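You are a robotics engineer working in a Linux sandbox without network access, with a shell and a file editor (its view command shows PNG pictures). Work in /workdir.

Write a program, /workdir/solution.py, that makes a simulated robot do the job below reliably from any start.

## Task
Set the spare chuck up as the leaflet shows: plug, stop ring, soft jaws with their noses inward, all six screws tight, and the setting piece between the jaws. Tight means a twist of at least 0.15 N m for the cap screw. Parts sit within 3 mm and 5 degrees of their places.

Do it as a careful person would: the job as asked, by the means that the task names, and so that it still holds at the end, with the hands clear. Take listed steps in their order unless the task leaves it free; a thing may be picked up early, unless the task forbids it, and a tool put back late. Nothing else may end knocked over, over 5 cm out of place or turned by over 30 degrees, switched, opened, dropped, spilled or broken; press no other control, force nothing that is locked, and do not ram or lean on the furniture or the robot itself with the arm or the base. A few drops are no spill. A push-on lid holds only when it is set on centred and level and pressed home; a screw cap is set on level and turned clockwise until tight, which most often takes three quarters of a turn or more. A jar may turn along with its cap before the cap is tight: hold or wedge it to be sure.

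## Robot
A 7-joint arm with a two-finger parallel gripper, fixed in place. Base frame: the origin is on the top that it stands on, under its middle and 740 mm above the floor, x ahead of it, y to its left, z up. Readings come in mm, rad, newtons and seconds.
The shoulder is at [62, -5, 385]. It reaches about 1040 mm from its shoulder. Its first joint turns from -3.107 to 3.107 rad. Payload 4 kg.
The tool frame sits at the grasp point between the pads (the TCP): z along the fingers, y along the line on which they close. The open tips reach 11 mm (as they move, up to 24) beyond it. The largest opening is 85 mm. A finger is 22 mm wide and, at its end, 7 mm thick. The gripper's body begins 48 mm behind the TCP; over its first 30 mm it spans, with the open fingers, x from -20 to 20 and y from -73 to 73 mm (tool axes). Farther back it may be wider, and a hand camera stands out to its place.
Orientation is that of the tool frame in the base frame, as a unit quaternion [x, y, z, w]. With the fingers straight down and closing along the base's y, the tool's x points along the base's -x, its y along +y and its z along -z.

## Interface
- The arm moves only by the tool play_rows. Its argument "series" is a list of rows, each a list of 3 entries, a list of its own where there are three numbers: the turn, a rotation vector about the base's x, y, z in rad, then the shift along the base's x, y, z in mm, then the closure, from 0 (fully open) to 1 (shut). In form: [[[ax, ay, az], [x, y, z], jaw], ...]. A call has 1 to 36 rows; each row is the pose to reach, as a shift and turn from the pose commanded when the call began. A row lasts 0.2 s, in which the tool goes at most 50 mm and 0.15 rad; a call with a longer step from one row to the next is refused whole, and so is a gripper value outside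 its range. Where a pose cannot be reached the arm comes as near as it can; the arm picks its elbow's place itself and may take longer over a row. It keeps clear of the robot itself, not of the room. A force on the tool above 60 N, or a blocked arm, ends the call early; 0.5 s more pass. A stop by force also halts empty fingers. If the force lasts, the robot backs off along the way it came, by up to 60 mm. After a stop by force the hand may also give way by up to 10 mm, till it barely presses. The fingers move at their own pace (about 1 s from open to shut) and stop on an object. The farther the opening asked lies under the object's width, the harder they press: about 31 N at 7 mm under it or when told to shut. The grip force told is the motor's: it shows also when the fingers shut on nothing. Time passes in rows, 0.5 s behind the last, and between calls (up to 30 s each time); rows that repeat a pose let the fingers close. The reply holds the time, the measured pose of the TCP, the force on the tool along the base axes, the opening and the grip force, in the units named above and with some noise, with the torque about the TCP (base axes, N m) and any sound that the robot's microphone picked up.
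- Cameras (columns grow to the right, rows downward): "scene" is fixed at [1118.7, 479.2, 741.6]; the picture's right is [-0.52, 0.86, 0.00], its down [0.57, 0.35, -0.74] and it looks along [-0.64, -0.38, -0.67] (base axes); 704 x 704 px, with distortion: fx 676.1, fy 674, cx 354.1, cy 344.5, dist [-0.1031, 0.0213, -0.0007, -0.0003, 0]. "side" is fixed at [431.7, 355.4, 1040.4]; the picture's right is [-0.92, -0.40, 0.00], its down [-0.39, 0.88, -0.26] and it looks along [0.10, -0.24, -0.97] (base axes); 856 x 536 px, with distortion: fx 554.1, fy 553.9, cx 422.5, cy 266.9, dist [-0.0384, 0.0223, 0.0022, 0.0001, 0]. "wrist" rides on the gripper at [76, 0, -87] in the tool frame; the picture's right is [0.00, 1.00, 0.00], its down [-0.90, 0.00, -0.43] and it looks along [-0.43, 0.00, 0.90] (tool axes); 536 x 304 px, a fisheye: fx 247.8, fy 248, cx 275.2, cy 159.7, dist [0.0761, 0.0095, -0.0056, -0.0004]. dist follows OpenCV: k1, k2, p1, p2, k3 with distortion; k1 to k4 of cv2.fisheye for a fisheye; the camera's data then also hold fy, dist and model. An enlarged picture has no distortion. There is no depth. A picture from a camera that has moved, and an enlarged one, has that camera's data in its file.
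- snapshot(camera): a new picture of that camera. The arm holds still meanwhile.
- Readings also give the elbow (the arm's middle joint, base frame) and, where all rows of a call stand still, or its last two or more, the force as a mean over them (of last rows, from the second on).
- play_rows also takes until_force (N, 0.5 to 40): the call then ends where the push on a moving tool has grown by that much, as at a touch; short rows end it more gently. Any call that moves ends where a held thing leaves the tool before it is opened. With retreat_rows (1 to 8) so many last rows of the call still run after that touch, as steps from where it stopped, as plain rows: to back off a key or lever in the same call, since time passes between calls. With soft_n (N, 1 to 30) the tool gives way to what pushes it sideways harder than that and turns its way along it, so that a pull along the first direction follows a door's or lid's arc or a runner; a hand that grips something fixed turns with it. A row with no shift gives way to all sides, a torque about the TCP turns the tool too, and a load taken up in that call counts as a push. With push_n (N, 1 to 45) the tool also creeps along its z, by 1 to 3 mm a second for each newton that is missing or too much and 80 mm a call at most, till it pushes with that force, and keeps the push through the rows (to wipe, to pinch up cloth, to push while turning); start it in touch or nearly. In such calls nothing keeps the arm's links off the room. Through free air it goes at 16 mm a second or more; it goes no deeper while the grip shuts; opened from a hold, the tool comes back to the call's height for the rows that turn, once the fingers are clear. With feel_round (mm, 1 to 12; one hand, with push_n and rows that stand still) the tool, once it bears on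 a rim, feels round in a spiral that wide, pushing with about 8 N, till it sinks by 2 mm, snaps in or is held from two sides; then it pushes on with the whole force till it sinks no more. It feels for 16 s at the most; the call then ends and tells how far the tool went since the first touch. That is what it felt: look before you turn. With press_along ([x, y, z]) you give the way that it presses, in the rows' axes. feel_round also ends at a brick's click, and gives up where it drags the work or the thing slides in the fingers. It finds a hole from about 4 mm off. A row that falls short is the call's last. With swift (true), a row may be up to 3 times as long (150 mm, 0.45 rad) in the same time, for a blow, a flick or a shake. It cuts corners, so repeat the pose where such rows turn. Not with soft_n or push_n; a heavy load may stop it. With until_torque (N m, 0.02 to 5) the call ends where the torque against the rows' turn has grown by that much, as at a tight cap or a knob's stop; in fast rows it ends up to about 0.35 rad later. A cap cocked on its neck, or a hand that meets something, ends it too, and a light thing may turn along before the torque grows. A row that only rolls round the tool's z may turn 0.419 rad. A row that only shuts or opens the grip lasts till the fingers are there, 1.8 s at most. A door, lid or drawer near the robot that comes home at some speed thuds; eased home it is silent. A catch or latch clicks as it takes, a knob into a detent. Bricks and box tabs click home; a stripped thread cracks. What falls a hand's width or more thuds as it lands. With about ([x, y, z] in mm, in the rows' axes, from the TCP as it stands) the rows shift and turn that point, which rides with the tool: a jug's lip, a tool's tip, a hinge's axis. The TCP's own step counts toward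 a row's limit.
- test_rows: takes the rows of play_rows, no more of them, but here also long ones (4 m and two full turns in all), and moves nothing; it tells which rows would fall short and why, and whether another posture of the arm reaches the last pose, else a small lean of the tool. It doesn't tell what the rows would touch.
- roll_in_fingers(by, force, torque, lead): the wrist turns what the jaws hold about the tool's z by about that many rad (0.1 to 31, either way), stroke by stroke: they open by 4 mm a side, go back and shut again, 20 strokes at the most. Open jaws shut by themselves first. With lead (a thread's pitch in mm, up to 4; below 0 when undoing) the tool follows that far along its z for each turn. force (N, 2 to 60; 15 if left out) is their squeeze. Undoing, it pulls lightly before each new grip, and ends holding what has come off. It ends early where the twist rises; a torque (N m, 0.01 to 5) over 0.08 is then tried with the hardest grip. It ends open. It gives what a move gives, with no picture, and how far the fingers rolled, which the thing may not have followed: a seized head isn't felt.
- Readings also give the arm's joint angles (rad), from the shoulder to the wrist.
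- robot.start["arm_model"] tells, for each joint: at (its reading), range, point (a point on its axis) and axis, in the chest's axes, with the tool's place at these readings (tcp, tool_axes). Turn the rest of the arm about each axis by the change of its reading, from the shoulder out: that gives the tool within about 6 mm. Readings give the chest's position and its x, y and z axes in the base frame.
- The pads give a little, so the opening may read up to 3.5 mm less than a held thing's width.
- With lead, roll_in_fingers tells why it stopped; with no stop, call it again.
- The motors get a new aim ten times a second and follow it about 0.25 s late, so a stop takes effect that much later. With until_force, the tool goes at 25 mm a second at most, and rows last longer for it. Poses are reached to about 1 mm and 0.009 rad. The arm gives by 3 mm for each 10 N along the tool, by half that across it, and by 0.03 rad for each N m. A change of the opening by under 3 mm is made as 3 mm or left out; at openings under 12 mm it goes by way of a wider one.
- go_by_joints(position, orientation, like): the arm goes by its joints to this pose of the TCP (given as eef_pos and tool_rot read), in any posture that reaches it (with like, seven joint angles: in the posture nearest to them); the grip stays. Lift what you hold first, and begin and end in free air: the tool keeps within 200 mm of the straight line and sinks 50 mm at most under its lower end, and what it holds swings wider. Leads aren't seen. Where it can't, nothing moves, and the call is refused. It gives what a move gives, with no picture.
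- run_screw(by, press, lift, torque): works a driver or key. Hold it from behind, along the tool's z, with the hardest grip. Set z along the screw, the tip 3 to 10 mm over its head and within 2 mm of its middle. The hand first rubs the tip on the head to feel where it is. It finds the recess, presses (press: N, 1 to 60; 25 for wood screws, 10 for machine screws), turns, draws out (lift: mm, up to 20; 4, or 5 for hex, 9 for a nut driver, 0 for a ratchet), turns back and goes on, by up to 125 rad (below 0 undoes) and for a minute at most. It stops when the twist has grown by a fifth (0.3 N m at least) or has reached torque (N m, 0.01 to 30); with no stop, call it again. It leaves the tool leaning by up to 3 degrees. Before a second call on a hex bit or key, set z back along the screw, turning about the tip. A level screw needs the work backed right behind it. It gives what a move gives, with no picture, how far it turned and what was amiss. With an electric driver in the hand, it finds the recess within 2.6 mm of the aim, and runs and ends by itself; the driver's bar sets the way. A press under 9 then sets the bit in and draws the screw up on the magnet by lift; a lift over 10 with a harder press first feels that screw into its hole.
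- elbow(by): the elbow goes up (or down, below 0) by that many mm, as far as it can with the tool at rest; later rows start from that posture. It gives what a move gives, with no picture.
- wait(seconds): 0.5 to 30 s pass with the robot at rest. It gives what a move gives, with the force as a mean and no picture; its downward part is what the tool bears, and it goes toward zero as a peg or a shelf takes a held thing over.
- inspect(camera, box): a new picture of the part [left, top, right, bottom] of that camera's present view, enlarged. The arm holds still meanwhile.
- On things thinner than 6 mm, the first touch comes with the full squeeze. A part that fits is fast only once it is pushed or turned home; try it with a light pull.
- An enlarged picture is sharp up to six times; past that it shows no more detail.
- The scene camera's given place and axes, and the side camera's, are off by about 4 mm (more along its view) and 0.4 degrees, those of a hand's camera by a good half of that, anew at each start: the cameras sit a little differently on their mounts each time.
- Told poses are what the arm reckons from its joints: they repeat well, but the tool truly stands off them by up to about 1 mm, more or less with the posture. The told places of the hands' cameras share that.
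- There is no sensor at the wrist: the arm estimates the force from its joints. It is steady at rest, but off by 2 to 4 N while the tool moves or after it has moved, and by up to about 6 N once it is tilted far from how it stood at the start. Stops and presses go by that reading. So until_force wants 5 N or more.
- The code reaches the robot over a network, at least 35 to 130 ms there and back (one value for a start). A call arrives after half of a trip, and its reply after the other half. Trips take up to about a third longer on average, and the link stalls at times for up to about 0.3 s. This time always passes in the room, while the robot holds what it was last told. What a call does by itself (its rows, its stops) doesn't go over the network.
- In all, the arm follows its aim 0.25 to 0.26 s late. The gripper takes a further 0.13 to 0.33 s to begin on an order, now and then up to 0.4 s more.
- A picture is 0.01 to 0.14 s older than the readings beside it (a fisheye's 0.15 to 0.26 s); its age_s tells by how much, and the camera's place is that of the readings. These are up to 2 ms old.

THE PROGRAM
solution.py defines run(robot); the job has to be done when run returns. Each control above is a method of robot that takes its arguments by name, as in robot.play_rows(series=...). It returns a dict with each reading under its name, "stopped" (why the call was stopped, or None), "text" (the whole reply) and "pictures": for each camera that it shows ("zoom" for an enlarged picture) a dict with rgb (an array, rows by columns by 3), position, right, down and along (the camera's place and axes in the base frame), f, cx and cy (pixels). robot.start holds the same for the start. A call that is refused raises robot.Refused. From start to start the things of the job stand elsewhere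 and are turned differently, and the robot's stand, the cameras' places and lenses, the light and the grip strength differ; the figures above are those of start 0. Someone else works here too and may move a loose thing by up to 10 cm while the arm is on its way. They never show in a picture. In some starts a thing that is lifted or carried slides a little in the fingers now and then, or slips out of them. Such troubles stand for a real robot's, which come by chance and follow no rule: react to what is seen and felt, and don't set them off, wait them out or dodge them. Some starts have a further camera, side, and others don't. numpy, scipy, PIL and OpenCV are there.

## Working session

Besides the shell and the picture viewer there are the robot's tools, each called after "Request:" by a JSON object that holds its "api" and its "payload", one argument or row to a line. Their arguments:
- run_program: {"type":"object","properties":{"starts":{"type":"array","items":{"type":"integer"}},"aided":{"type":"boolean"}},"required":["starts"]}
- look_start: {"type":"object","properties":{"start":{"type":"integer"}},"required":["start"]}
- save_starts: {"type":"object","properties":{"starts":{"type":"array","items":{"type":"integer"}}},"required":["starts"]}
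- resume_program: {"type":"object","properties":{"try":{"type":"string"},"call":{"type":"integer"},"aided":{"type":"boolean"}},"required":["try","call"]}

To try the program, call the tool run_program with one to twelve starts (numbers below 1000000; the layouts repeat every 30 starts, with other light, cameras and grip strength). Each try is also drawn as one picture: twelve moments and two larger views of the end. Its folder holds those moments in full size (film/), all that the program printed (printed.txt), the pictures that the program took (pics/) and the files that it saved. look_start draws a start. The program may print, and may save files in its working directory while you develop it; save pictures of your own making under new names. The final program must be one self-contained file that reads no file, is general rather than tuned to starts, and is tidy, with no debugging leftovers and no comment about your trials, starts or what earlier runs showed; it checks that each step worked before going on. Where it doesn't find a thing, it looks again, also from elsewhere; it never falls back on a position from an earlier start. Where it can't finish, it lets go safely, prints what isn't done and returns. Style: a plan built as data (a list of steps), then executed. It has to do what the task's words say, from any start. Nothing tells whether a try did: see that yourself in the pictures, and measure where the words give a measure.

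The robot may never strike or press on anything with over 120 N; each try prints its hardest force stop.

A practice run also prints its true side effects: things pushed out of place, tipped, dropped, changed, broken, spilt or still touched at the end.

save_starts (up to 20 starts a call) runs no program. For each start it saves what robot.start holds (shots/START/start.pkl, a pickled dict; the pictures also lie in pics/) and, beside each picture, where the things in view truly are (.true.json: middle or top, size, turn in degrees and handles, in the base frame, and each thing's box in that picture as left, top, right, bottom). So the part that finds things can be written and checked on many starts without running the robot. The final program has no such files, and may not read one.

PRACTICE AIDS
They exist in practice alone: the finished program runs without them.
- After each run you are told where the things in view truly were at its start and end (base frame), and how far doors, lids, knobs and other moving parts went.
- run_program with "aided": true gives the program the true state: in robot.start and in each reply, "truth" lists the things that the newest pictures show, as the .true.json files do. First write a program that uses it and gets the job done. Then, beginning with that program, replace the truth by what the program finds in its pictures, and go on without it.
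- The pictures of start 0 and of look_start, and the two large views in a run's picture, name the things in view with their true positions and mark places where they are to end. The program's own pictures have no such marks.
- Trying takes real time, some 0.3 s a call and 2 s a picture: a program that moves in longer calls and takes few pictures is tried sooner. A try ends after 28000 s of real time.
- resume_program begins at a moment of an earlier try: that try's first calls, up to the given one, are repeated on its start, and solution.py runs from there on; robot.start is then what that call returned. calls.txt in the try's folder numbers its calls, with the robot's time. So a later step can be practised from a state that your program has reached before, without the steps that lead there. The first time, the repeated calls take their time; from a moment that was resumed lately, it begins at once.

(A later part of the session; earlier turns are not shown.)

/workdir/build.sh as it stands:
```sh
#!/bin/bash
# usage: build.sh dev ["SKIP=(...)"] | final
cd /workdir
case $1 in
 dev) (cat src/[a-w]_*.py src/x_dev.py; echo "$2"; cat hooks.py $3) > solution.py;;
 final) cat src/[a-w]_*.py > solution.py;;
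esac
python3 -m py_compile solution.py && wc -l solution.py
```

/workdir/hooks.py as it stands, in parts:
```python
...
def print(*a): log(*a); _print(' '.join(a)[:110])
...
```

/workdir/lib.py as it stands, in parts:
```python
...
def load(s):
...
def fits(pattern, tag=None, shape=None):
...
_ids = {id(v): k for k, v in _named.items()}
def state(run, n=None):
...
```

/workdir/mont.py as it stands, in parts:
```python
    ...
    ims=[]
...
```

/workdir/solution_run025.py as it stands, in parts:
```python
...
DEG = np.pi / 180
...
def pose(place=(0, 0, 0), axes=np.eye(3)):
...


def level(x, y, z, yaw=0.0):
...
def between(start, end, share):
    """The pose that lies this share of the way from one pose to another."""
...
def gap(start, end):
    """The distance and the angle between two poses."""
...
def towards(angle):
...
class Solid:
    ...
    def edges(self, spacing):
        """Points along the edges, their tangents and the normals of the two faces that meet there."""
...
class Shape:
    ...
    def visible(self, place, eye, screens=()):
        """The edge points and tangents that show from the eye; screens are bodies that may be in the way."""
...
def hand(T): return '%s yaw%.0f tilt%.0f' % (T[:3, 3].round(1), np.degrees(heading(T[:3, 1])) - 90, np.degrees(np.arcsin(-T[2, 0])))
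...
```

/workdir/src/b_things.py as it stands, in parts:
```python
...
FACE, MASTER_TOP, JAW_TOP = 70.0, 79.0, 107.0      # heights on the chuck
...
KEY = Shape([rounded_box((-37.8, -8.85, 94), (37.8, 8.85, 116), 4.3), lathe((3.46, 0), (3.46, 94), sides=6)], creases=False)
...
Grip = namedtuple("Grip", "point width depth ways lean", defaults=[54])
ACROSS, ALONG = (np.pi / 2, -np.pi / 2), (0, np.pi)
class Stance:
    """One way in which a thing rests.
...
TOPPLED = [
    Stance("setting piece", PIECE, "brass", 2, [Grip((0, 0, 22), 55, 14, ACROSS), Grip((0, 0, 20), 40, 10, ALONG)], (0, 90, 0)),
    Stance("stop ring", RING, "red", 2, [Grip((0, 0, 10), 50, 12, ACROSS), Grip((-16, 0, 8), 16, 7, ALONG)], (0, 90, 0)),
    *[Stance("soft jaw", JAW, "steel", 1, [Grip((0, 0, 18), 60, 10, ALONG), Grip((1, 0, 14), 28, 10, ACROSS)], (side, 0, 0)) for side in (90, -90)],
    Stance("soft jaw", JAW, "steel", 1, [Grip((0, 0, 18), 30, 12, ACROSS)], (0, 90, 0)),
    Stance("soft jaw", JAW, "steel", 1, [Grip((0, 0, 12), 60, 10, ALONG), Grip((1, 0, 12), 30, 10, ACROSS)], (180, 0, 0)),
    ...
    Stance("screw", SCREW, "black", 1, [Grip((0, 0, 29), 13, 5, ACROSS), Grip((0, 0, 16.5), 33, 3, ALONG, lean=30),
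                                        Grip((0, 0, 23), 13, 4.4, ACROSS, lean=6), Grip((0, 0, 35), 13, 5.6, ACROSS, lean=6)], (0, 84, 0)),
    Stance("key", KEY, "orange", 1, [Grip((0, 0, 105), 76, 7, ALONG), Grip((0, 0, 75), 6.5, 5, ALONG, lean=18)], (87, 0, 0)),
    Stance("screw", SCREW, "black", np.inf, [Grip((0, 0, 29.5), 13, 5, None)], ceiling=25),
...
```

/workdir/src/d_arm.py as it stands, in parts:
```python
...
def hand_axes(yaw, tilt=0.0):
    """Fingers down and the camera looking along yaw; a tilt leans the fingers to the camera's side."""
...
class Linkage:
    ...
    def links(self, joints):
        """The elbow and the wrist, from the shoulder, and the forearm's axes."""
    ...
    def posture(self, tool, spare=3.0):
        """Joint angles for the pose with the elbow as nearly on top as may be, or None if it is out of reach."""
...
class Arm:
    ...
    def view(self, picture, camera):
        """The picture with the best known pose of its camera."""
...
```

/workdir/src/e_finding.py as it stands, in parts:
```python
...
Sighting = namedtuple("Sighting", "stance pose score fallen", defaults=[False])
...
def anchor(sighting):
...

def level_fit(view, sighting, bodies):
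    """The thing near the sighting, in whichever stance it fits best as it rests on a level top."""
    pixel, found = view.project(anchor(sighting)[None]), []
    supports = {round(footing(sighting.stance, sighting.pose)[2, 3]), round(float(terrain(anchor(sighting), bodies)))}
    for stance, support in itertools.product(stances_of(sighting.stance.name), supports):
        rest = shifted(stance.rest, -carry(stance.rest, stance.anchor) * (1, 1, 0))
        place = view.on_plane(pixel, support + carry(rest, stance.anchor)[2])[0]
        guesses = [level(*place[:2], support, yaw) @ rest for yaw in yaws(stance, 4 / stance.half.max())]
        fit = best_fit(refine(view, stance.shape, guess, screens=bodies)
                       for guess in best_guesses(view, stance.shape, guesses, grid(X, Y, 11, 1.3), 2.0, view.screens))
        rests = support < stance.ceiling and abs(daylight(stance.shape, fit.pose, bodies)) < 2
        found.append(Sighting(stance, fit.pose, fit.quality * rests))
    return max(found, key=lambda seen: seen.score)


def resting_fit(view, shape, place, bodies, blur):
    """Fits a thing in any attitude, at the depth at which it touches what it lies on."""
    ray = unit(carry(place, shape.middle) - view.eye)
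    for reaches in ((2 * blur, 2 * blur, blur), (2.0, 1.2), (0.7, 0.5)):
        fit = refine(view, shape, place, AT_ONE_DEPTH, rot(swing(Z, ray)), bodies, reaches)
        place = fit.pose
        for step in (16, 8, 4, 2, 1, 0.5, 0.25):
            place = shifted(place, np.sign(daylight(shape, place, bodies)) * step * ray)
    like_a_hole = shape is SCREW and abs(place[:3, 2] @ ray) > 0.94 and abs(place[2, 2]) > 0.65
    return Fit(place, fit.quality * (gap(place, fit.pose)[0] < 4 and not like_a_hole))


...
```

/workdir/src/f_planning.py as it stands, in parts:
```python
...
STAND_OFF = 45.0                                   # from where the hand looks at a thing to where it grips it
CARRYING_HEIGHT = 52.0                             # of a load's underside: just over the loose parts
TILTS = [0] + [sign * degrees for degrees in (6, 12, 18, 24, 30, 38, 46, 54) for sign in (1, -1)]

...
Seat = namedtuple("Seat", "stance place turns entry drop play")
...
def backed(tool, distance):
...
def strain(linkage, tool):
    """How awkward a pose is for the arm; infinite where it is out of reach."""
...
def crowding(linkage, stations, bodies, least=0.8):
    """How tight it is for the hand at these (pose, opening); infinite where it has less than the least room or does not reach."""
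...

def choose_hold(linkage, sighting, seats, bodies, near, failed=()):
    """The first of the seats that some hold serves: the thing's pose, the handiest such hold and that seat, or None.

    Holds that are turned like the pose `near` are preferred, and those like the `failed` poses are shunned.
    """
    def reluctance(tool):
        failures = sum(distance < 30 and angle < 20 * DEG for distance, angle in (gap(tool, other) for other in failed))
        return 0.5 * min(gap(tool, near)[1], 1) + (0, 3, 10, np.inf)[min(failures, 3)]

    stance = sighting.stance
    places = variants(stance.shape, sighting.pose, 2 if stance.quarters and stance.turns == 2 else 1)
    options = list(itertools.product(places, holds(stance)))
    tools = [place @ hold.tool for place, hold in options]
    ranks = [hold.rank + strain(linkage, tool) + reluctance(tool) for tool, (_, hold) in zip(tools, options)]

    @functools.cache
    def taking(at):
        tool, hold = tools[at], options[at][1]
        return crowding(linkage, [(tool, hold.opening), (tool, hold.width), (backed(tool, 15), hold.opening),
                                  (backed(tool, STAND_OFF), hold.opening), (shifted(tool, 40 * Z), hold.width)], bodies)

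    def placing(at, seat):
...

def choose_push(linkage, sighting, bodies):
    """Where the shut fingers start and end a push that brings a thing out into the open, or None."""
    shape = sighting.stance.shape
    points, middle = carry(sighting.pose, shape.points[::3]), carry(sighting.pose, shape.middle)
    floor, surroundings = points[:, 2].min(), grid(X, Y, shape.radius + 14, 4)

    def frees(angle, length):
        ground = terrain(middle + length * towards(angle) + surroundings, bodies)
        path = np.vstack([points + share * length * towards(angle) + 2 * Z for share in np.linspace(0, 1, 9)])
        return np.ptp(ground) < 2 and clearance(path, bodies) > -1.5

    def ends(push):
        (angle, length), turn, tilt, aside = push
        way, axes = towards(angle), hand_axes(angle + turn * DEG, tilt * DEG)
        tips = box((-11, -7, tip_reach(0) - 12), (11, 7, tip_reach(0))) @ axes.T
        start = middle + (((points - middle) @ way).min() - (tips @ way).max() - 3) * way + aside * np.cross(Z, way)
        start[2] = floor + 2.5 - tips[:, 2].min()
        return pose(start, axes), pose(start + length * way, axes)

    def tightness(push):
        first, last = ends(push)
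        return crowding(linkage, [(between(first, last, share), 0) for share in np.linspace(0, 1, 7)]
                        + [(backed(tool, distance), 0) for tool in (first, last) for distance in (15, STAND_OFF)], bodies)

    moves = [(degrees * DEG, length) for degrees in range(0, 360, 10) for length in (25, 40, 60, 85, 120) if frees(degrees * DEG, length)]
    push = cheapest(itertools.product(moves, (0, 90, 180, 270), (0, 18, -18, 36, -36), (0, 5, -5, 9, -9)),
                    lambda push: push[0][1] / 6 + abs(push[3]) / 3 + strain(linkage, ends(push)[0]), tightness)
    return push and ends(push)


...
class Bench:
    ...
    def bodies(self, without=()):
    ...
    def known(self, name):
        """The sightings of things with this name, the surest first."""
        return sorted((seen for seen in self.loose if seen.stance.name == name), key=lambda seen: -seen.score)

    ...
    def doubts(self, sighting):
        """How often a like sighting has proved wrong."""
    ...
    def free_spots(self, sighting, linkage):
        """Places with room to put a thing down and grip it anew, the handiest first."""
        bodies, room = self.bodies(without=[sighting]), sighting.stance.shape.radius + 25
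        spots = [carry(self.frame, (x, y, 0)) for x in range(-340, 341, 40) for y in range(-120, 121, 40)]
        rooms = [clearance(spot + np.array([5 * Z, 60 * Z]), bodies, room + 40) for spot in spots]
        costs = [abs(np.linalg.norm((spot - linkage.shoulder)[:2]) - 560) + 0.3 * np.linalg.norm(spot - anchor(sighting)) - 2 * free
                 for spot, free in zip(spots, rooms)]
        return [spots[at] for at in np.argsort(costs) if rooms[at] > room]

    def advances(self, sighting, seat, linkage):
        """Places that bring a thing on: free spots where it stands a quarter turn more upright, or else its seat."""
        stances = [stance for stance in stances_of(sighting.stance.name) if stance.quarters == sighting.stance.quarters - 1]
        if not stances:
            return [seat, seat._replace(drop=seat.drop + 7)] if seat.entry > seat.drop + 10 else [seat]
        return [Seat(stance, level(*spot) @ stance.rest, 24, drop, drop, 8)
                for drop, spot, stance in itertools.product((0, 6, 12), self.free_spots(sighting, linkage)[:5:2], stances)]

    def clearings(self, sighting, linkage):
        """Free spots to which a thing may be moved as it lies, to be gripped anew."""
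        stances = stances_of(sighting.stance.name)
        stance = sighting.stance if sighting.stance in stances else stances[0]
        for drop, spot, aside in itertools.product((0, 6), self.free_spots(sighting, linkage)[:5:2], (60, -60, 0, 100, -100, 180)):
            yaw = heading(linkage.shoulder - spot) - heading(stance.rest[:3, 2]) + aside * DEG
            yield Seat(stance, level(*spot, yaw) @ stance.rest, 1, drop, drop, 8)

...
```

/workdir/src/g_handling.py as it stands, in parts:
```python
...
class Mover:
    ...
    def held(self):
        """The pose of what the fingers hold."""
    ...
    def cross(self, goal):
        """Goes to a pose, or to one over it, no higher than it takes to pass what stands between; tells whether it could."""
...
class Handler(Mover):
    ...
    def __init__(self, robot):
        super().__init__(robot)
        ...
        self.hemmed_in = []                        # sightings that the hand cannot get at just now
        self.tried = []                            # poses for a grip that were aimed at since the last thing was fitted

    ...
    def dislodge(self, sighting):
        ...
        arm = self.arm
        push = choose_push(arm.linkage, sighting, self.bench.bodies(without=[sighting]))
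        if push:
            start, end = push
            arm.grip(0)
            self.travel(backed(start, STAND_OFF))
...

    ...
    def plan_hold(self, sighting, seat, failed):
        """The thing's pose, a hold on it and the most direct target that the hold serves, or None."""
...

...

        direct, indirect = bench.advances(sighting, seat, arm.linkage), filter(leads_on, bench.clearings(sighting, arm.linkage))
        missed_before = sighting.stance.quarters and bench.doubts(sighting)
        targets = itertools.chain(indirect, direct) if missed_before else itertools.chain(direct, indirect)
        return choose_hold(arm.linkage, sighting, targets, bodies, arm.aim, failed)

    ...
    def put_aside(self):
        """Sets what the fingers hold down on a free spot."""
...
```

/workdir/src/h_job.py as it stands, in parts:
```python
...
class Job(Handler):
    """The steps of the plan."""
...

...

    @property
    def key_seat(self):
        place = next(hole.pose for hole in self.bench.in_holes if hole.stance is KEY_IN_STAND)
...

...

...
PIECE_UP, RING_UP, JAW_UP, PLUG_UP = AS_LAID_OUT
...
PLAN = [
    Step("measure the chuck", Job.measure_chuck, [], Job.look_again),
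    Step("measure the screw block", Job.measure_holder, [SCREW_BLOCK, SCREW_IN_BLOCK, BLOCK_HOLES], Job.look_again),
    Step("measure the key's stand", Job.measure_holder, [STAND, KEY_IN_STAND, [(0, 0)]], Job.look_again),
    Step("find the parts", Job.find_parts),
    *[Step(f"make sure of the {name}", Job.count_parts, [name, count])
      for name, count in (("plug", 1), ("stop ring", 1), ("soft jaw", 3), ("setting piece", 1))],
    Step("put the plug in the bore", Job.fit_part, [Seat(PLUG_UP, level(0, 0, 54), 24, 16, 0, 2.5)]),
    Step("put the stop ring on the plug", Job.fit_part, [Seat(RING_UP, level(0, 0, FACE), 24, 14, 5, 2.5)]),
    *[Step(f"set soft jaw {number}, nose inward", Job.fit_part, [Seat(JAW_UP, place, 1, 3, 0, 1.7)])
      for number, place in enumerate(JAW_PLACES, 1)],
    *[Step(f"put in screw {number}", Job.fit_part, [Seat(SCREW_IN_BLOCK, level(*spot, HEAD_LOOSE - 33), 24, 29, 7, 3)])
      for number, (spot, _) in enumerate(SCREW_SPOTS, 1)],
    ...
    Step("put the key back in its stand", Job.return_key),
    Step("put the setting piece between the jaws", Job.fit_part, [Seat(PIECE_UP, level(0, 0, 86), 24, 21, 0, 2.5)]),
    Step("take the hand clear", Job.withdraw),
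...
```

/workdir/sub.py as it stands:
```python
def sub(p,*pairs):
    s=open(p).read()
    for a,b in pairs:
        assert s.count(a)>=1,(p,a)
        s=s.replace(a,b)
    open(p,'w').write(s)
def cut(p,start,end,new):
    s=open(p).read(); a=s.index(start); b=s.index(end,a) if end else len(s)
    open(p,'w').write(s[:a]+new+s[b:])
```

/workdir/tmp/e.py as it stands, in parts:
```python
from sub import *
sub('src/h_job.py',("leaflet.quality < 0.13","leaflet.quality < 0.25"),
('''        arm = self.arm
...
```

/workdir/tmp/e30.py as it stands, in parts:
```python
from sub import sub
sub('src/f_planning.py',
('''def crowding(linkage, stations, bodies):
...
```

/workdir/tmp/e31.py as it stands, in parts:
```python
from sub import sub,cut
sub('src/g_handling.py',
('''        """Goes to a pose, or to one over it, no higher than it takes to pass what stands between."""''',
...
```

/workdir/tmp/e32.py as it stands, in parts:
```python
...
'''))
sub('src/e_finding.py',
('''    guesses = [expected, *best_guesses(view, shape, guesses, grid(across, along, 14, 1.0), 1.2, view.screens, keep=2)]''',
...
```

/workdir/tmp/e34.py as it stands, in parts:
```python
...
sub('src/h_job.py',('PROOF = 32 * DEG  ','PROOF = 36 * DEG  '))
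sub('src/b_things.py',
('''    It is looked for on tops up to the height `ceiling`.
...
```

```bash
cd /workdir; cp -r src tmp/src_034; cat > tmp/e1.py <<'EOF'
from sub import sub, cut
sub('src/b_things.py',
 ("""Grip((0, 0, 23), 13, 4.4, ACROSS, lean=6), Grip((0, 0, 35), 13, 5.6, ACROSS, lean=6)], (0, 84, 0)),
    Stance("key", KEY, "orange", 1, [Grip((0, 0, 105), 76, 7, ALONG), Grip((0, 0, 75), 6.5, 5, ALONG, lean=18)], (87, 0, 0)),""",
  """Grip((0, 0, 23), 13, 4.4, ACROSS, lean=6), Grip((0, 0, 35), 13, 5.6, ACROSS, lean=6),
                                        Grip((0, 0, 10), 8, 3.6, ACROSS, lean=12), Grip((0, 0, 0), 8, 2.8, ACROSS, lean=0)], (0, 84, 0)),
    Stance("key", KEY, "orange", 1, [Grip((0, 0, 105), 76, 7, ALONG), Grip((0, 0, 75), 6.5, 5, ALONG, lean=18),
                                     *[Grip((x, 0, 105), 22, 7, ACROSS) for x in (-22, 22)], Grip((0, 0, 45), 6.5, 4, ALONG, lean=18)], (87, 0, 0)),"""))
sub('src/e_finding.py',
 ('''def level_fit(view, sighting, bodies):''', '''def exposure(view, shape, place, bodies):
    """How far a fit in that pose can be trusted: fully where the bodies hide at most half of the thing's edges."""
    shown, whole = (len(shape.visible(place, view.eye, screens)[0]) for screens in (bodies, ()))
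    return min(2 * shown / whole, 1.0)


def level_fit(view, sighting, bodies):'''),
 ("fit.quality * rests))", "fit.quality * rests * exposure(view, stance.shape, fit.pose, bodies)))"),
 ("fit.quality * (gap(place, fit.pose)[0] < 4 and not like_a_hole))", "fit.quality * (gap(place, fit.pose)[0] < 4 and not like_a_hole) * exposure(view, shape, place, bodies))"))
sub('src/f_planning.py',
 ('''def choose_hold(linkage, sighting, seats, bodies, near, failed=()):''', '''def reluctance(tool, failed):
    """What it costs to try a pose that is like some that have failed."""
    failures = sum(distance < 30 and angle < 20 * DEG for distance, angle in (gap(tool, other) for other in failed))
    return (0, 3, 10, np.inf)[min(failures, 3)]


def choose_hold(linkage, sighting, seats, bodies, near, failed=()):'''),
 ('''    def reluctance(tool):
        failures = sum(distance < 30 and angle < 20 * DEG for distance, angle in (gap(tool, other) for other in failed))
        return 0.5 * min(gap(tool, near)[1], 1) + (0, 3, 10, np.inf)[min(failures, 3)]

''', ''),
 ("    ranks = [hold.rank + strain(linkage, tool) + reluctance(tool) for tool, (_, hold) in zip(tools, options)]",
  "    ranks = [hold.rank + strain(linkage, tool) + 0.5 * min(gap(tool, near)[1], 1) + reluctance(tool, failed)\n             for tool, (_, hold) in zip(tools, options)]"),
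 ("def choose_push(linkage, sighting, bodies):", "def choose_push(linkage, sighting, bodies, failed):"),
 ('''        start = middle + (((points - middle) @ way).min() - (tips @ way).max() - 3) * way + aside * np.cross(Z, way)
''', '''        ahead, beside = (points - middle) @ way, np.abs((points - middle) @ np.cross(Z, way) - aside)
        start = middle + (ahead[beside < max(13, beside.min() + 1)].min() - (tips @ way).max() - 3) * way + aside * np.cross(Z, way)
'''),
 ('''    def tightness(push):
        first, last = ends(push)
        return crowding(linkage, [(between(first, last, share), 0) for share in np.linspace(0, 1, 7)]
                        + [(backed(tool, distance), 0) for tool in (first, last) for distance in (15, STAND_OFF)], bodies)
''', '''    def effort(push):
        (angle, length), _, tilt, _ = push
        reach = np.linalg.norm((middle + length * towards(angle) - linkage.shoulder)[:2])
        return length / 6 + abs(tilt) / 3 + max(HANDY_REACH[0] - reach, reach - HANDY_REACH[1], 0) / 2

    def tightness(push):
        first, last = ends(push)
        stations = [between(first, last, share) for share in np.linspace(0, 1, 7)]
        stations += [backed(tool, distance) for tool in (first, last) for distance in (15, STAND_OFF)]
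        return strain(linkage, first) + 3 * reluctance(first, failed) + 3 * crowding(linkage, [(tool, 0) for tool in stations], bodies)
'''),
 ('''(0, 5, -5, 9, -9)),
                    lambda push: push[0][1] / 6 + abs(push[3]) / 3 + strain(linkage, ends(push)[0]), tightness)''', '''(0, 5, -5, 9, -9)), effort, tightness)'''),
 ("        (angle, length), _, tilt, _ = push", "        (angle, length), _, _, aside = push"),
 ("length / 6 + abs(tilt) / 3 + max", "length / 6 + abs(aside) / 3 + max"),
 ("TILTS = [0]", "HANDY_REACH = (280.0, 760.0)                       # distances from the shoulder between which a thing can be gripped any way\nTILTS = [0]"),
 ('''        """The sightings of things with this name, the surest first."""
        return sorted((seen for seen in self.loose if seen.stance.name == name), key=lambda seen: -seen.score)''',
  '''        """The sightings of things with this name: first what lies in the way on the chuck, then the surest."""
        return sorted((seen for seen in self.loose if seen.stance.name == name), key=lambda seen: (anchor(seen)[2] < FACE, -seen.score))'''))
sub('src/g_handling.py',
 ("self.bench.bodies(without=[sighting]))\n        if push:\n            start, end = push\n", "self.bench.bodies(without=[sighting]), self.tried)\n        if push:\n            start, end = push\n            self.tried.append(start)\n"),
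 ('''        missed_before = sighting.stance.quarters and bench.doubts(sighting)
        targets = itertools.chain(indirect, direct) if missed_before else itertools.chain(direct, indirect)''',
  '''        uncertain = sighting.stance.quarters and (bench.doubts(sighting) or anchor(sighting)[2] > FACE)
        targets = itertools.chain(indirect, direct) if uncertain else itertools.chain(direct, indirect)'''),
 ("# poses for a grip that were aimed at", "# poses for a grip or a push that were aimed at"))
sub('src/h_job.py',
 ('''    @property
    def key_seat(self):''', '''    def start_afresh(self):
        """Puts aside a thing that would not go in, so that its place can be searched for what is in the way."""
        if self.load:
            place = self.held[:3, 3]
            self.put_aside()
            self.astray = place

    @property
    def key_seat(self):'''),
 ("[Seat(PLUG_UP, level(0, 0, 54), 24, 16, 0, 2.5)])", "[Seat(PLUG_UP, level(0, 0, 54), 24, 16, 0, 2.5)], Job.start_afresh)"),
 ("[Seat(RING_UP, level(0, 0, FACE), 24, 14, 5, 2.5)])", "[Seat(RING_UP, level(0, 0, FACE), 24, 14, 5, 2.5)], Job.start_afresh)"),
 ("[Seat(JAW_UP, place, 1, 3, 0, 1.7)])", "[Seat(JAW_UP, place, 1, 3, 0, 1.7)], Job.start_afresh)"),
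 ("24, 29, 7, 3)])", "24, 29, 7, 3)], Job.start_afresh)"),
 ("[Seat(PIECE_UP, level(0, 0, 86), 24, 21, 0, 2.5)])", "[Seat(PIECE_UP, level(0, 0, 86), 24, 21, 0, 2.5)], Job.start_afresh)"))
EOF
PYTHONPATH=$PYTHONPATH:/workdir python3 tmp/e1.py
cat > tmp/t1.py <<'EOF'
exec(open('/workdir/lib.py').read())
import time
def trial(run, n, stance, tag, o, seat=None):
    job=state(run,n); 
    rs=[r for v,r in fits(run) if r['tag']==tag and r['shape'] in ('SCREW','KEY') and np.linalg.norm(r['fit'][0][:3,3]-o)<1.5]
    r=rs[0]; s=Sighting(stance, r['fit'][0], 1.8, True)
    job.bench.loose=[x for x in job.bench.loose if not (x.stance.name==stance.name and x.fallen) and not x.stance is stance]+[s]
    seat=seat(job); t=time.process_time()
    failed=[]
    for k in range(3):
        p=job.plan_hold(s,seat,failed)
        print(run,'plan',p and ('w%.0f %s -> %s %s'%(p[1].width,hand(p[0]@p[1].tool),_ids[id(p[2].stance)],p[2].place[:3,3].round())),'%.1f'%(time.process_time()-t))
        if p: failed+= [p[0]@p[1].tool]*2
    failed=[]
    for k in range(3):
        t=time.process_time(); p=choose_push(job.arm.linkage,s,job.bench.bodies(without=[s]),failed)
        print('  push',p and (hand(p[0]),p[1][:3,3].round()),'%.1f'%(time.process_time()-t))
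        if p: failed.append(p[0])
scr=lambda job: PLAN[15].arguments[0]._replace(place=job.chuck@PLAN[15].arguments[0].place)
print(PLAN[15].what)
trial('034_start200',222,TOPPLED[9],'leaning_fit',(287.57,170.59,3.54),scr)
trial('034_start217',159,TOPPLED[9],'leaning_fit',(372.69,267.51,110.72),scr)
trial('034_start221',259,TOPPLED[10],'level_fit',(225.87,-133.56,3.69),lambda job: job.key_seat._replace(turns=24))
trial('034_start221',259,TOPPLED[10],'level_fit',(185.41,-116.32,3.7),lambda job: job.key_seat._replace(turns=24))
job=state('034_start221',259); L=job.arm.linkage
for r in range(140,900,20):
    print(r,[int(sum(strain(L,pose(L.shoulder*(1,1,0)+r*X+25*Z,hand_axes(y*DEG,t*DEG)))<np.inf for y in range(0,360,30))) for t in (0,30,46)],end='; ')
EOF
python3 tmp/t1.py
```

```text
put in screw 3
034_start200 plan w8 [295.3 167.2  26. ] yaw-203 tilt-3 -> TOPPLED9 [709.  57.   4.] 2.5
034_start200 plan w8 [295.3 167.2  26. ] yaw-23 tilt3 -> TOPPLED9 [709.  57.   4.] 4.9
034_start200 plan w8 [295.3 167.2  26. ] yaw-203 tilt-3 -> TOPPLED9 [709.  57.   4.] 7.3
  push ('[273.  163.2  26.7] yaw-160 tilt-0', array([311., 177.,  27.])) 9.5
  push ('[276.8 164.5  26.7] yaw-70 tilt-0', array([314., 178.,  27.])) 10.0
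  push ('[276.8 164.5  26.7] yaw-250 tilt-0', array([314., 178.,  27.])) 9.9
034_start217 plan w13 [393.3 285.4 138.4] yaw-139 tilt-2 -> TOPPLED9 [541. 461.   4.] 0.4
034_start217 plan w13 [393.3 285.4 138.4] yaw41 tilt2 -> TOPPLED9 [541. 461.   4.] 0.8
034_start217 plan w13 [395.5 287.4 140.1] yaw-139 tilt22 -> TOPPLED9 [541. 461.   4.] 1.2
  push ('[408.7 298.1 134.1] yaw-140 tilt-0', array([344., 243., 134.])) 4.1
  push ('[398.4 301.7 134.1] yaw-210 tilt-0', array([356., 228., 134.])) 4.1
  push ('[408.2 291.5 134.1] yaw-60 tilt-0', array([335., 249., 134.])) 4.8
034_start221 plan w22 [189.1 -33.9  28.7] yaw-169 tilt24 -> TOPPLED10 [770.  40.   4.] 1.0
034_start221 plan w22 [189.1 -33.9  28.7] yaw11 tilt-24 -> TOPPLED10 [770.  40.   4.] 2.0
034_start221 plan w22 [189.1 -33.9  28.7] yaw-169 tilt24 -> TOPPLED10 [770.  40.   4.] 3.1
  push ('[165.  -17.5  28.6] yaw40 tilt-36', array([ 242., -109.,   29.])) 0.9
  push ('[168.4 -21.5  28.6] yaw-50 tilt-36', array([ 246., -113.,   29.])) 0.9
  push ('[168.4 -21.5  28.6] yaw-230 tilt36', array([ 246., -113.,   29.])) 0.9
034_start221 plan None 36.0
034_start221 plan None 64.3
034_start221 plan None 92.2
  push ('[179.8 -53.2  28.6] yaw40 tilt-36', array([ 257., -145.,   29.])) 1.1
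  push ('[158.5   6.9  28.6] yaw30 tilt-36', array([219., -97.,  29.])) 1.1
  push ('[155.2  -2.1  28.6] yaw-140 tilt36', array([232., -94.,  29.])) 1.2
140 [0, 5, 7]; 160 [0, 5, 7]; 180 [0, 7, 9]; 200 [0, 7, 9]; 220 [0, 7, 9]; 240 [0, 7, 9]; 260 [12, 7, 9]; 280 [12, 9, 9]; 300 [12, 9, 9]; 320 [12, 9, 9]; 340 [12, 9, 9]; 360 [12, 11, 11]; 380 [12, 11, 11]; 400 [12, 12, 10]; 420 [12, 12, 10]; 440 [12, 12, 11]; 460 [12, 12, 11]; 480 [12, 11, 11]; 500 [12, 11, 11]; 520 [12, 11, 9]; 540 [12, 11, 9]; 560 [12, 11, 9]; 580 [12, 11, 7]; 600 [12, 9, 7]; 620 [12, 9, 7]; 640 [12, 7, 7]; 660 [11, 7, 7]; 680 [11, 7, 7]; 700 [11, 7, 5]; 720 [11, 5, 5]; 740 [0, 5, 5]; 760 [0, 5, 5]; 780 [0, 5, 5]; 800 [0, 3, 5]; 820 [0, 3, 3]; 840 [0, 3, 3]; 860 [0, 1, 3]; 880 [0, 1, 3]; <string>:25: DeprecationWarning: Pickle, copy, and deepcopy support will be removed from itertools in Python 3.14.
```

```bash
cd /workdir; cat > tmp/e2.py <<'EOF'
from sub import sub, cut
sub('src/f_planning.py',
 ("HANDY_REACH = (280.0, 760.0)", "HANDY_REACH = (280.0, 700.0)"),
 ('''        """Places with room to put a thing down and grip it anew, the handiest first."""''', '''        """Places, well apart, with room to put a thing down and grip it anew, the handiest first."""'''),
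 ('''        return [spots[at] for at in np.argsort(costs) if rooms[at] > room]
''', '''        chosen = []
        for at in np.argsort(costs):
            if rooms[at] > room and all(np.linalg.norm(spots[at] - other) > 70 for other in chosen):
                chosen.append(spots[at])
        return chosen
'''),
 ("self.free_spots(sighting, linkage)[:5:2], stances)", "self.free_spots(sighting, linkage)[:3], stances)"),
 ("self.free_spots(sighting, linkage)[:5:2], (60", "self.free_spots(sighting, linkage)[:3], (60"))
EOF
PYTHONPATH=$PYTHONPATH:/workdir python3 tmp/e2.py; cat > tmp/t2.py <<'EOF'
exec(open('/workdir/lib.py').read())
job=state('034_start221',259); L=job.arm.linkage
print(job.bench.frame.round(1), [( _ids[id(s.stance)], s.pose[:3,3].round()) for s in job.bench.loose])
for st in (TOPPLED[9],TOPPLED[10],TOPPLED[2]):
    s=Sighting(st,level(200,-30,0,0)@st.rest,1); print(st.shape.radius, [p[:2].round() for p in job.bench.free_spots(s,L)][:6])
EOF
python3 tmp/t2.py 2>/dev/null; ./build.sh dev "RESUME=('034_start200',222); SKIP=('tighten','key','piece')"; head -3 runs/034_start200/calls.txt; sed -n 221,224p runs/034_start200/calls.txt | cut -c1-100
```

```text
[[  1.    0.    0.  520.3]
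 [ -0.    1.    0.   -9.4]
 [  0.    0.    1.    0. ]
 [  0.    0.    0.    1. ]] [('PIECE_UP', array([247.,  40.,  -0.]))]
17.59467248913716 [array([700.,  -9.]), array([700.,  71.]), array([700., -89.]), array([780.,  -9.]), array([780.,  71.]), array([ 340., -129.])]
67.64174759235168 [array([740.,  -9.]), array([740.,  71.]), array([820.,  -9.]), array([820.,  71.])]
36.102181374537466 [array([700.,  -9.]), array([700.,  71.]), array([700., -89.]), array([780.,  -9.]), array([780.,  71.]), array([780., -89.])]
2169 solution.py
1 11.1 s go_by_joints
2 12.2 s wait
3 12.2 s inspect
221 384.0 s play_rows
222 384.1 s inspect
223 391.6 s play_rows
224 394.3 s go_by_joints
```

Request:
{"api": "resume_program", "payload": {
  "try": "034_start200",
  "call": 222
}}

```text
start 200: the program ran to its end; ended at 1988 s after 818 calls; force stops 0; side effects: none; picture: runs/035_start200/film.png
truly, at the start (base frame, mm): bore plug middle [850.0, 143.0, 15.0], turned -3.0 degrees; stop ring middle [877.0, 7.0, 8.0], turned -20.0 degrees; setting piece middle [193.0, -91.0, 20.0], turned 3.0 degrees; soft jaw middle [614.0, 150.0, 14.0], turned 40.0 degrees; soft jaw middle [712.0, 25.0, 14.0], turned -180.0 degrees; soft jaw middle [703.0, -61.0, 14.0], turned -56.0 degrees; cap screw middle [337.0, 133.0, 23.0], turned 0.0 degrees; cap screw middle [302.0, 164.0, 5.0], turned 93.0 degrees; cap screw middle [273.0, 133.0, 23.0], turned 0.0 degrees; cap screw middle [337.0, 97.0, 23.0], turned 0.0 degrees; cap screw middle [305.0, 97.0, 23.0], turned 0.0 degrees; cap screw middle [273.0, 97.0, 23.0], turned 0.0 degrees
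truly, at the end (base frame, mm): bore plug middle [520.0, -10.0, 69.0], turned -9.0 degrees; stop ring middle [520.0, -10.0, 78.0], turned 172.0 degrees; setting piece middle [193.0, -91.0, 20.0], turned 3.0 degrees; soft jaw middle [470.0, 19.0, 93.0], turned 150.0 degrees; soft jaw middle [570.0, 19.0, 93.0], turned 30.0 degrees; soft jaw middle [520.0, -68.0, 93.0], turned -90.0 degrees; cap screw middle [520.0, -56.0, 95.0], turned -4.0 degrees; cap screw middle [302.0, 164.0, 5.0], turned 93.0 degrees; cap screw middle [584.0, 27.0, 95.0], turned -4.0 degrees; cap screw middle [456.0, 27.0, 95.0], turned -15.0 degrees; cap screw middle [480.0, 13.0, 95.0], turned 0.0 degrees; cap screw middle [560.0, 13.0, 95.0], turned -16.0 degrees; t-handle hex key middle [320.0, -50.0, 64.0], turned 180.0 degrees; leaflet middle [622.0, -275.0, 133.0], turned 178.0 degrees
Trying to put in screw 6: the fingers did not get hold of the screw.
Trying to put in screw 6: the fingers did not get hold of the screw.
Trying to put in screw 6: the fingers did not get hold of the screw.
Trying to put in screw 6: the fingers did not get hold of the screw.
Trying to put in screw 6: the fingers did not get hold of the screw.
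Trying to put in screw 6: no screw was found that the hand can take.
Trying to put in screw 6: no screw was found that the hand can take.
Trying to put in screw 6: the fingers did not get hold of the screw.
Trying to put in screw 6: no screw was found that the hand can take.
Trying to put in screw 6: the fingers did not get hold of the screw.
Not done: put in screw 6; take the hand clear
```

```bash
cd /workdir/runs/035_start200; head -42 log.txt | grep -v "search SCREW\|peaks" | cut -c1-190; grep -n "push\|plan " log.txt | cut -c1-130 | head -30
```

```text
== put in screw 6  (call 222, t 384, wall 260)
  plan TOPPLED9 w8 [295.3 167.2  26. ] yaw-203 tilt-3 -> TOPPLED9 [709.  57.   4.] drop0 cpu2.6
    #223 t389.5 go_b [292.6 167.7  71.4] yaw-203 tilt-4 e[-0.2 -0.5  0.5] F[-0.5, -0.6, 0.5] Mz-0.06 w20.1 g0 q3,7[ 0.  -0.4]  
    #224 t390.7 play1 [292.7 167.8  71.3] yaw-203 tilt-4 e[-0.1 -0.4  0.4] F[-0.6, -0.7, 0.4] Mz-0.10 w16.7 g0 q3,7[ 0.  -0.4]  
  o001 examine SCREW q0.72 at [286.22 170.54   4.54] rv[ 17.   82.8 -18.9] d[-1.38  0.05 -0.  ] dr[-0.  -0.  -0.2] 
  o002 level_fit SCREW q0.72 at [286.32 170.49   4.87] rv[ 17.   82.8 -18.9] d[-0.97 -0.13  0.36] dr[ 1.4  3.2 -0.2] TOPPLED9<-TOPPLED9 1.80 cpu0.5
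  o003 leaning_fit SCREW q0.86 at [286.98 170.27   3.93] rv[ 16.4  79.4 -19.3] d[-0.43 -0.34  0.36] dr[ 0.1  0.1 -0.3] TOPPLED9<-TOPPLED9 1.80 cpu0.1
  plan TOPPLED9 w8 [294.9 166.8  26.4] yaw-203 tilt-3 -> TOPPLED9 [709.  57.   4.] drop0 cpu2.6
    #226 t396.8 play10 [294.3 166.7  38.1] yaw-203 tilt-4 e[-0.6 -0.1 11.7] F[-0.4, 1.7, -0.4] Mz0.06 w16.7 g0 q3,7[-0.1 -0.3] stopped in row 9: the force on the tool changed by as much as w
    #227 t397.5 play1 [294.1 166.7  38.1] yaw-203 tilt-4 e[-0.2 -0.4  0. ] F[-0.1, 1.4, -0.2] Mz0.07 w16.7 g0 q3,7[-0.1 -0.3]  
    #228 t398.4 play2 [292.2 168.3  72.3] yaw-203 tilt-4 e[-0.3  0.4  1. ] F[-0.9, 0.6, -1.1] Mz-0.13 w16.7 g0 q3,7[-0.  -0.3]  
Trying to put in screw 6: the fingers did not get hold of the screw.
== put in screw 6  (call 228, t 398, wall 274)
    #229 t405.8 go_b [297.1 185.9 172.8] yaw-240 tilt-25 e[-0.4  0.3 -0. ] F[-1.9, -0.6, 1.1] Mz0.15 w16.7 g0 q3,7[ 0.  -2.6]  
    #230 t407.5 play1 [297.2 186.  172.6] yaw-240 tilt-25 e[-0.3  0.4 -0.2] F[-1.9, -1.0, 0.9] Mz0.14 w85.1 g0 q3,7[ 0.  -2.6]  
  o011 level_fit SCREW q0.70 at [286.47 169.43   3.87] rv[ 16.1  82.9 -17.9] d[-0.58  0.16 -0.  ] dr[-0.  -0.   5.6] TOPPLED9<-TOPPLED9 0.49 cpu0.2
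  o012 leaning_fit SCREW q0.84 at [286.73 169.72   3.84] rv[ 16.   79.9 -18.7] d[-0.48  0.35  0.81] dr[-1.3 -2.7  5.1] TOPPLED9<-TOPPLED9 0.49 cpu0.9
  o013 level_fit SCREW q0.00 at [362.66 112.77   3.87] rv[-69.9  61.5  77.7] d[ 14.47 -10.32  -0.  ] dr[-0.   0.  55.9] TOPPLED9<-TOPPLED9 0.22 cpu0.2
  o014 leaning_fit SCREW q0.32 at [357.21 114.85  29.71] rv[-73.2  74.1  65.8] d[11.32 -8.12 22.39] dr[-11.3   5.2  47.5] TOPPLED9<-TOPPLED9 0.22 cpu0.8
  o015 level_fit SCREW q0.00 at [307.19  98.9    3.87] rv[  93.7   40.5 -104. ] d[16.58  1.03  0.  ] dr[ -0.    0.  -91.7] TOPPLED9<-TOPPLED9 0.24 cpu0.2
  o016 leaning_fit SCREW q0.34 at [297.58 109.41  23.67] rv[ 56.7  57.  -76.1] d[18.19  7.71 22.76] dr[ -9.9  -4.5 -48. ] TOPPLED9<-TOPPLED9 0.24 cpu0.8
  o017 level_fit SCREW q0.49 at [421.09  85.07  10.  ] rv[ 0.  -0.  15.2] d[ 0.58 -0.75  0.  ] dr[ 0.  -0.  15.2] TOPPLED11<-TOPPLED11 0.26 cpu0.3
  o018 leaning_fit SCREW q0.54 at [420.18  88.45  10.13] rv[  5.5  -4.3 104. ] d[0.09 0.97 0.04] dr[  5.5  -4.3 104. ] TOPPLED11<-TOPPLED11 0.26 cpu1.0
  o019 level_fit SCREW q0.00 at [333.15  80.78   3.87] rv[-6.7 83.8  7.4] d[ 1.49 -2.68  0.  ] dr[ 0.   0.  50.6] TOPPLED9<-TOPPLED9 0.23 cpu0.2
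  o020 leaning_fit SCREW q0.36 at [358.45 117.3   23.55] rv[ 57.   53.8 -80. ] d[ 9.84 15.84 23.31] dr[-12.5  -5.2 -51.5] TOPPLED9<-TOPPLED9 0.23 cpu0.9
  o021 level_fit SCREW q0.00 at [269.94 101.01   3.87] rv[ 87.7  46.7 -97.4] d[-1.7  1.5 -0. ] dr[-0.   0.  14.5] TOPPLED9<-TOPPLED9 0.23 cpu0.2
  o022 leaning_fit SCREW q0.34 at [282.32  87.49  23.79] rv[-108.7    3.7  139.6] d[ 3.95  2.53 22.21] dr[ -2.7   7.9 -45.3] TOPPLED9<-TOPPLED9 0.23 cpu0.8
  o023 level_fit SCREW q0.35 at [252.5  113.84  23.87] rv[-64.1  65.3  71.2] d[-8.04 -4.47 -0.01] dr[ -0.   -0.  -91.1] TOPPLED9<-TOPPLED9 0.14 cpu0.3
  o024 leaning_fit SCREW q0.39 at [273.97 132.4   23.66] rv[ 110.5    0.3 -141.8] d[-2.72 -2.25  2.06] dr[-0.   8.2  0.3] TOPPLED9<-TOPPLED9 0.14 cpu0.9
  plan TOPPLED9 w8 [294.8 166.3  26.2] yaw-23 tilt3 -> TOPPLED9 [709.  57.   4.] drop0 cpu2.4
    #245 t426.4 go_b [292.9 167.3  70.7] yaw-22 tilt3 e[ 0.2  0.1 -0.5] F[-1.2, -0.5, 0.2] Mz0.02 w85.1 g0 q3,7[-0.4 -2.8]  
    #246 t428.3 play1 [292.7 167.3  70.6] yaw-23 tilt3 e[ 0.   0.1 -0.6] F[-1.0, -0.4, 0.5] Mz0.00 w17.1 g0 q3,7[-0.4 -2.8]  
  o025 examine SCREW q0.88 at [286.18 170.62   4.7 ] rv[ 16.5  82.8 -18.4] d[-0.72  0.98 -0.  ] dr[-0. -0.  0.] 
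2:  plan TOPPLED9 w8 [295.3 167.2  26. ] yaw-203 tilt-3 -> TOPPLED9 [709.  57.   4.] drop0 cpu2.6
8:  plan TOPPLED9 w8 [294.9 166.8  26.4] yaw-203 tilt-3 -> TOPPLED9 [709.  57.   4.] drop0 cpu2.6
39:  plan TOPPLED9 w8 [294.8 166.3  26.2] yaw-23 tilt3 -> TOPPLED9 [709.  57.   4.] drop0 cpu2.4
43:  plan TOPPLED9 w8 [295.4 166.8  26.6] yaw-23 tilt0 -> TOPPLED9 [709.  57.   4.] drop0 cpu2.3
73:  plan TOPPLED9 w8 [295.5 165.8  25.8] yaw-202 tilt-0 -> TOPPLED9 [709.  57.   4.] drop0 cpu2.3
79:  plan TOPPLED9 w8 [294.8 167.2  26.2] yaw-203 tilt-3 -> TOPPLED9 [709.  57.   4.] drop0 cpu2.3
111:  plan TOPPLED11 w13 [420.8  85.2  58.9] yaw-222 tilt0 -> SCREW_IN_BLOCK [520. -84.  78.] drop7 cpu0.2
126:  plan TOPPLED11 w13 [432.8  76.4  58.9] yaw-242 tilt-0 -> SCREW_IN_BLOCK [520. -84.  78.] drop7 cpu0.3
132:  plan TOPPLED9 w13 [430.2  76.2  46.6] yaw-204 tilt-30 -> TOPPLED11 [700.  30.   0.] drop0 cpu0.2
139:  plan TOPPLED12 w8 [433.3  75.9  53.1] yaw-59 tilt0 -> TOPPLED12 [700.  30.  33.] drop0 cpu27.2
166:  plan TOPPLED9 None cpu0.3
167:  push ('[530.5  33.   96.7] yaw-150 tilt-0', array([634.,  93.,  97.])) cpu12.6
192:  plan TOPPLED11 w13 [612.   78.1  58.9] yaw-158 tilt-0 -> SCREW_IN_BLOCK [520. -84.  78.] drop7 cpu0.2
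215:  plan TOPPLED9 w13 [520.1  -5.  114.4] yaw-202 tilt-0 -> TOPPLED9 [708.   4.   4.] drop0 cpu0.4
265:  plan TOPPLED9 w8 [295.8 167.2  26. ] yaw-23 tilt3 -> TOPPLED9 [709.  57.   4.] drop0 cpu2.3
270:  plan TOPPLED9 w8 [295.5 167.1  26.4] yaw-23 tilt0 -> TOPPLED9 [709.  57.   4.] drop0 cpu2.3
320:  plan TOPPLED9 w33 [ 532.2 -116.5   36. ] yaw-269 tilt6 -> TOPPLED9 [709. -36.   4.] drop0 cpu0.5
346:  plan TOPPLED11 w13 [598.8 -98.1  58.9] yaw-232 tilt-0 -> SCREW_IN_BLOCK [520. -84.  78.] drop7 cpu0.4
372:  plan TOPPLED9 w13 [ 513.4 -104.9  134.4] yaw-267 tilt6 -> TOPPLED9 [709. -36.   4.] drop0 cpu0.3
397:  plan TOPPLED9 None cpu0.1
398:  push None cpu4.0
399:  plan TOPPLED9 None cpu0.1
400:  push None cpu4.0
401:  plan TOPPLED9 None cpu0.1
402:  push None cpu3.9
403:  plan TOPPLED9 None cpu0.1
422:  plan TOPPLED11 w13 [606.6  75.2  58.9] yaw-123 tilt0 -> SCREW_IN_BLOCK [520. -84.  78.] drop7 cpu0.3
428:  plan TOPPLED11 w13 [611.1  87.2  60.7] yaw-139 tilt-1 -> SCREW_IN_BLOCK [520. -84.  78.] drop7 cpu0.5
455:  plan TOPPLED9 w8 [504.3  28.1 128.5] yaw-175 tilt-30 -> TOPPLED9 [707.  45.   4.] drop0 cpu0.4
480:  plan TOPPLED9 None cpu0.1
```

```bash
cd /workdir; grep -n "stopped in row" runs/035_start200/log.txt | cut -c1-130 | head -12; cat > tmp/t3.py <<'EOF'
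exec(open('/workdir/lib.py').read())
job=state('034_start200',222); L=job.arm.linkage
print(L.shoulder, L.low, L.high)
for p,y in (((294.3,166.7,38),-203),((294.3,166.7,26),-203),((275,159,38),-150),((275,159,27),-150)):
    t=pose(p,hand_axes(y*DEG)); q=L.posture(t); print(q.round(2), (L.shoulder+L.links(q)[0]).round(), (L.shoulder+L.links(q)[1]).round())
for s in (8,20,38,68,80,98,110,128):
    try: st,T=load(s)
    except Exception as e: continue
    print(s,[(t['centre'],t.get('turn')) for t in T if t['name']=='cap screw' and t['centre'][2]<15], [(t['name'],t['centre'],t['size']) for t in T if 'block' in t['name']])
EOF
python3 tmp/t3.py 2>/dev/null; sed -n 75,130p src/d_arm.py
```

```text
9:    #226 t396.8 play10 [294.3 166.7  38.1] yaw-203 tilt-4 e[-0.6 -0.1 11.7] F[-0.4, 1.7, -0.4] Mz0.06 w16.7 g0 q3,7[-0.1 -0.3] s
44:    #248 t433.4 play10 [295.4 166.7  38.4] yaw-23 tilt-0 e[ 0.  -0.1 11.8] F[-2.5, -0.5, 0.6] Mz0.03 w17.1 g0 q3,7[-0.4 -2.9] s
81:    #271 t466.7 play10 [294.1 167.5  37.9] yaw-203 tilt-3 e[-0.7  0.3 11.7] F[-1.3, 0.1, -0.2] Mz0.08 w17.1 g0 q3,7[ 0.1 -1.1] 
272:    #382 t687.4 play10 [296.  167.1  38.3] yaw-23 tilt0 e[ 0.5 -0.  11.9] F[0.4, 0.0, 2.9] Mz0.07 w17.1 g0 q3,7[-0.4 -2.9] sto
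[ 60.    0.  384.9] [-3.05 -2.2  -3.05  0.03 -3.05 -2.04 -3.05] [3.05 2.2  3.05 2.53 3.05 2.04 3.05]
[ 0.62  0.86 -0.    2.38 -0.   -0.1  -1.02] [319. 184. 660.] [294. 167. 348.]
[ 0.62  0.9   0.    2.38  0.   -0.13 -1.02] [328. 191. 647.] [294. 167. 336.]
[ 0.64  0.87 -0.    2.45 -0.   -0.17 -0.11] [318. 191. 657.] [275. 159. 348.]
[ 0.64  0.91 -0.    2.44 -0.   -0.2  -0.11] [326. 197. 644.] [275. 159. 337.]
8 [([426.0, 173.0, 5.0], None)] []
20 [([302.0, 164.0, 5.0], None)] []
68 [([426.0, 173.0, 5.0], None)] []
80 [([302.0, 164.0, 5.0], None)] []
98 [([426.0, 173.0, 5.0], None)] []
110 [([302.0, 164.0, 5.0], None)] []
128 [([426.0, 173.0, 5.0], None)] []
        """The joint angles nearest to these that give the pose."""
        def misses(trial):
            reached = self.forward(trial)
            return np.r_[(reached - tool)[:3, 3], 300 * rotvec(reached[:3, :3] @ tool[:3, :3].T), 10 * (trial - joints)]

        return least_squares(misses, joints, max_nfev=12).x

    def posture(self, tool, spare=3.0):
        """Joint angles for the pose with the elbow as nearly on top as may be, or None if it is out of reach."""
        wrist = tool[:3, 3] - self.hand * tool[:3, 2] - self.shoulder
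        span = np.linalg.norm(wrist)
        longest, shortest = (np.hypot(self.upper + self.fore * np.cos(bend), self.fore * np.sin(bend))
                             for bend in (self.low[3], self.high[3]))
        if not shortest + spare < span < longest - spare:
            return None
        bend = np.arccos((span ** 2 - self.upper ** 2 - self.fore ** 2) / (2 * self.upper * self.fore))
        lift = np.arctan2(self.fore * np.sin(bend), self.upper + self.fore * np.cos(bend))
        on_top = rot(lift * unit(np.cross(wrist, Z))) @ unit(wrist)
        for swivel in (0, 0.25, -0.25, 0.5, -0.5):
            elbow = rot(swivel * unit(wrist)) @ on_top
            if self.pole_gap(self.upper * elbow, wrist) < POLE_GAP:
                continue
            first = heading(elbow), angle_between(Z, elbow)
            upper = Rotation.from_euler("ZY", first).as_matrix()
            third = -heading(upper.T @ (wrist - self.upper * elbow))
            rest = (upper @ Rotation.from_euler("ZY", (-third, bend)).as_matrix()).T @ tool[:3, :3]
            fifth, sixth = heading(rest[:, 2]), angle_between(Z, rest[:, 2])
            if abs(fifth) > np.pi / 2:
                fifth, sixth = wrap(fifth + np.pi), -sixth
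            last = heading((Rotation.from_euler("ZY", (fifth, sixth)).as_matrix().T @ rest)[:, 0])
            joints = np.array([*first, third, bend, -fifth, sixth, wrap(np.pi - last)])
            margin = np.array([0.1, 0.1, 0.1, 0, 0.1, 0.1, 0.2])
            if (joints > self.low + margin).all() and (joints < self.high - margin).all():
                return joints
        return None


class Arm:
    """Moves to absolute poses and takes pictures."""

    def __init__(self, robot):
        self.robot = robot
        self.linkage = Linkage(robot.start)
        self.cameras = dict(robot.start["pictures"])
        self.take(robot.start)
        self.aim = self.tool
        self.mount = self.told_mount = inverse(self.tool) @ camera_pose(self.cameras["wrist"])
        self.closure = 1 - min(self.opening / 85, 1)
        self.corrections = {camera: np.zeros(3) for camera in self.cameras if camera != "wrist"}

    def take(self, reading):
        self.reading = reading
        self.tool = pose(reading["eef_pos"], Rotation.from_quat(reading["tool_rot"]).as_matrix())
        self.joints = np.array(reading["joint angles"])
        self.opening = reading["grip_width"]
        self.settled = False
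```

```bash
cd /workdir/runs/035_start200; ls film; ls o00[1-3]* o025*; python3 /workdir/mont.py /workdir/tmp/m.jpg 3 560 o001*.jpg o025*.jpg o010*.jpg
```

```text
00_0s.png
01_45s.png
02_113s.png
03_174s.png
04_284s.png
05_397s.png
06_649s.png
07_905s.png
08_1149s.png
09_1404s.png
10_1737s.png
11_1988s.png
o001_examine_SCREW.jpg
o002_level_fit_SCREW.jpg
o003_leaning_fit_SCREW.jpg
o025_examine_SCREW.jpg
```

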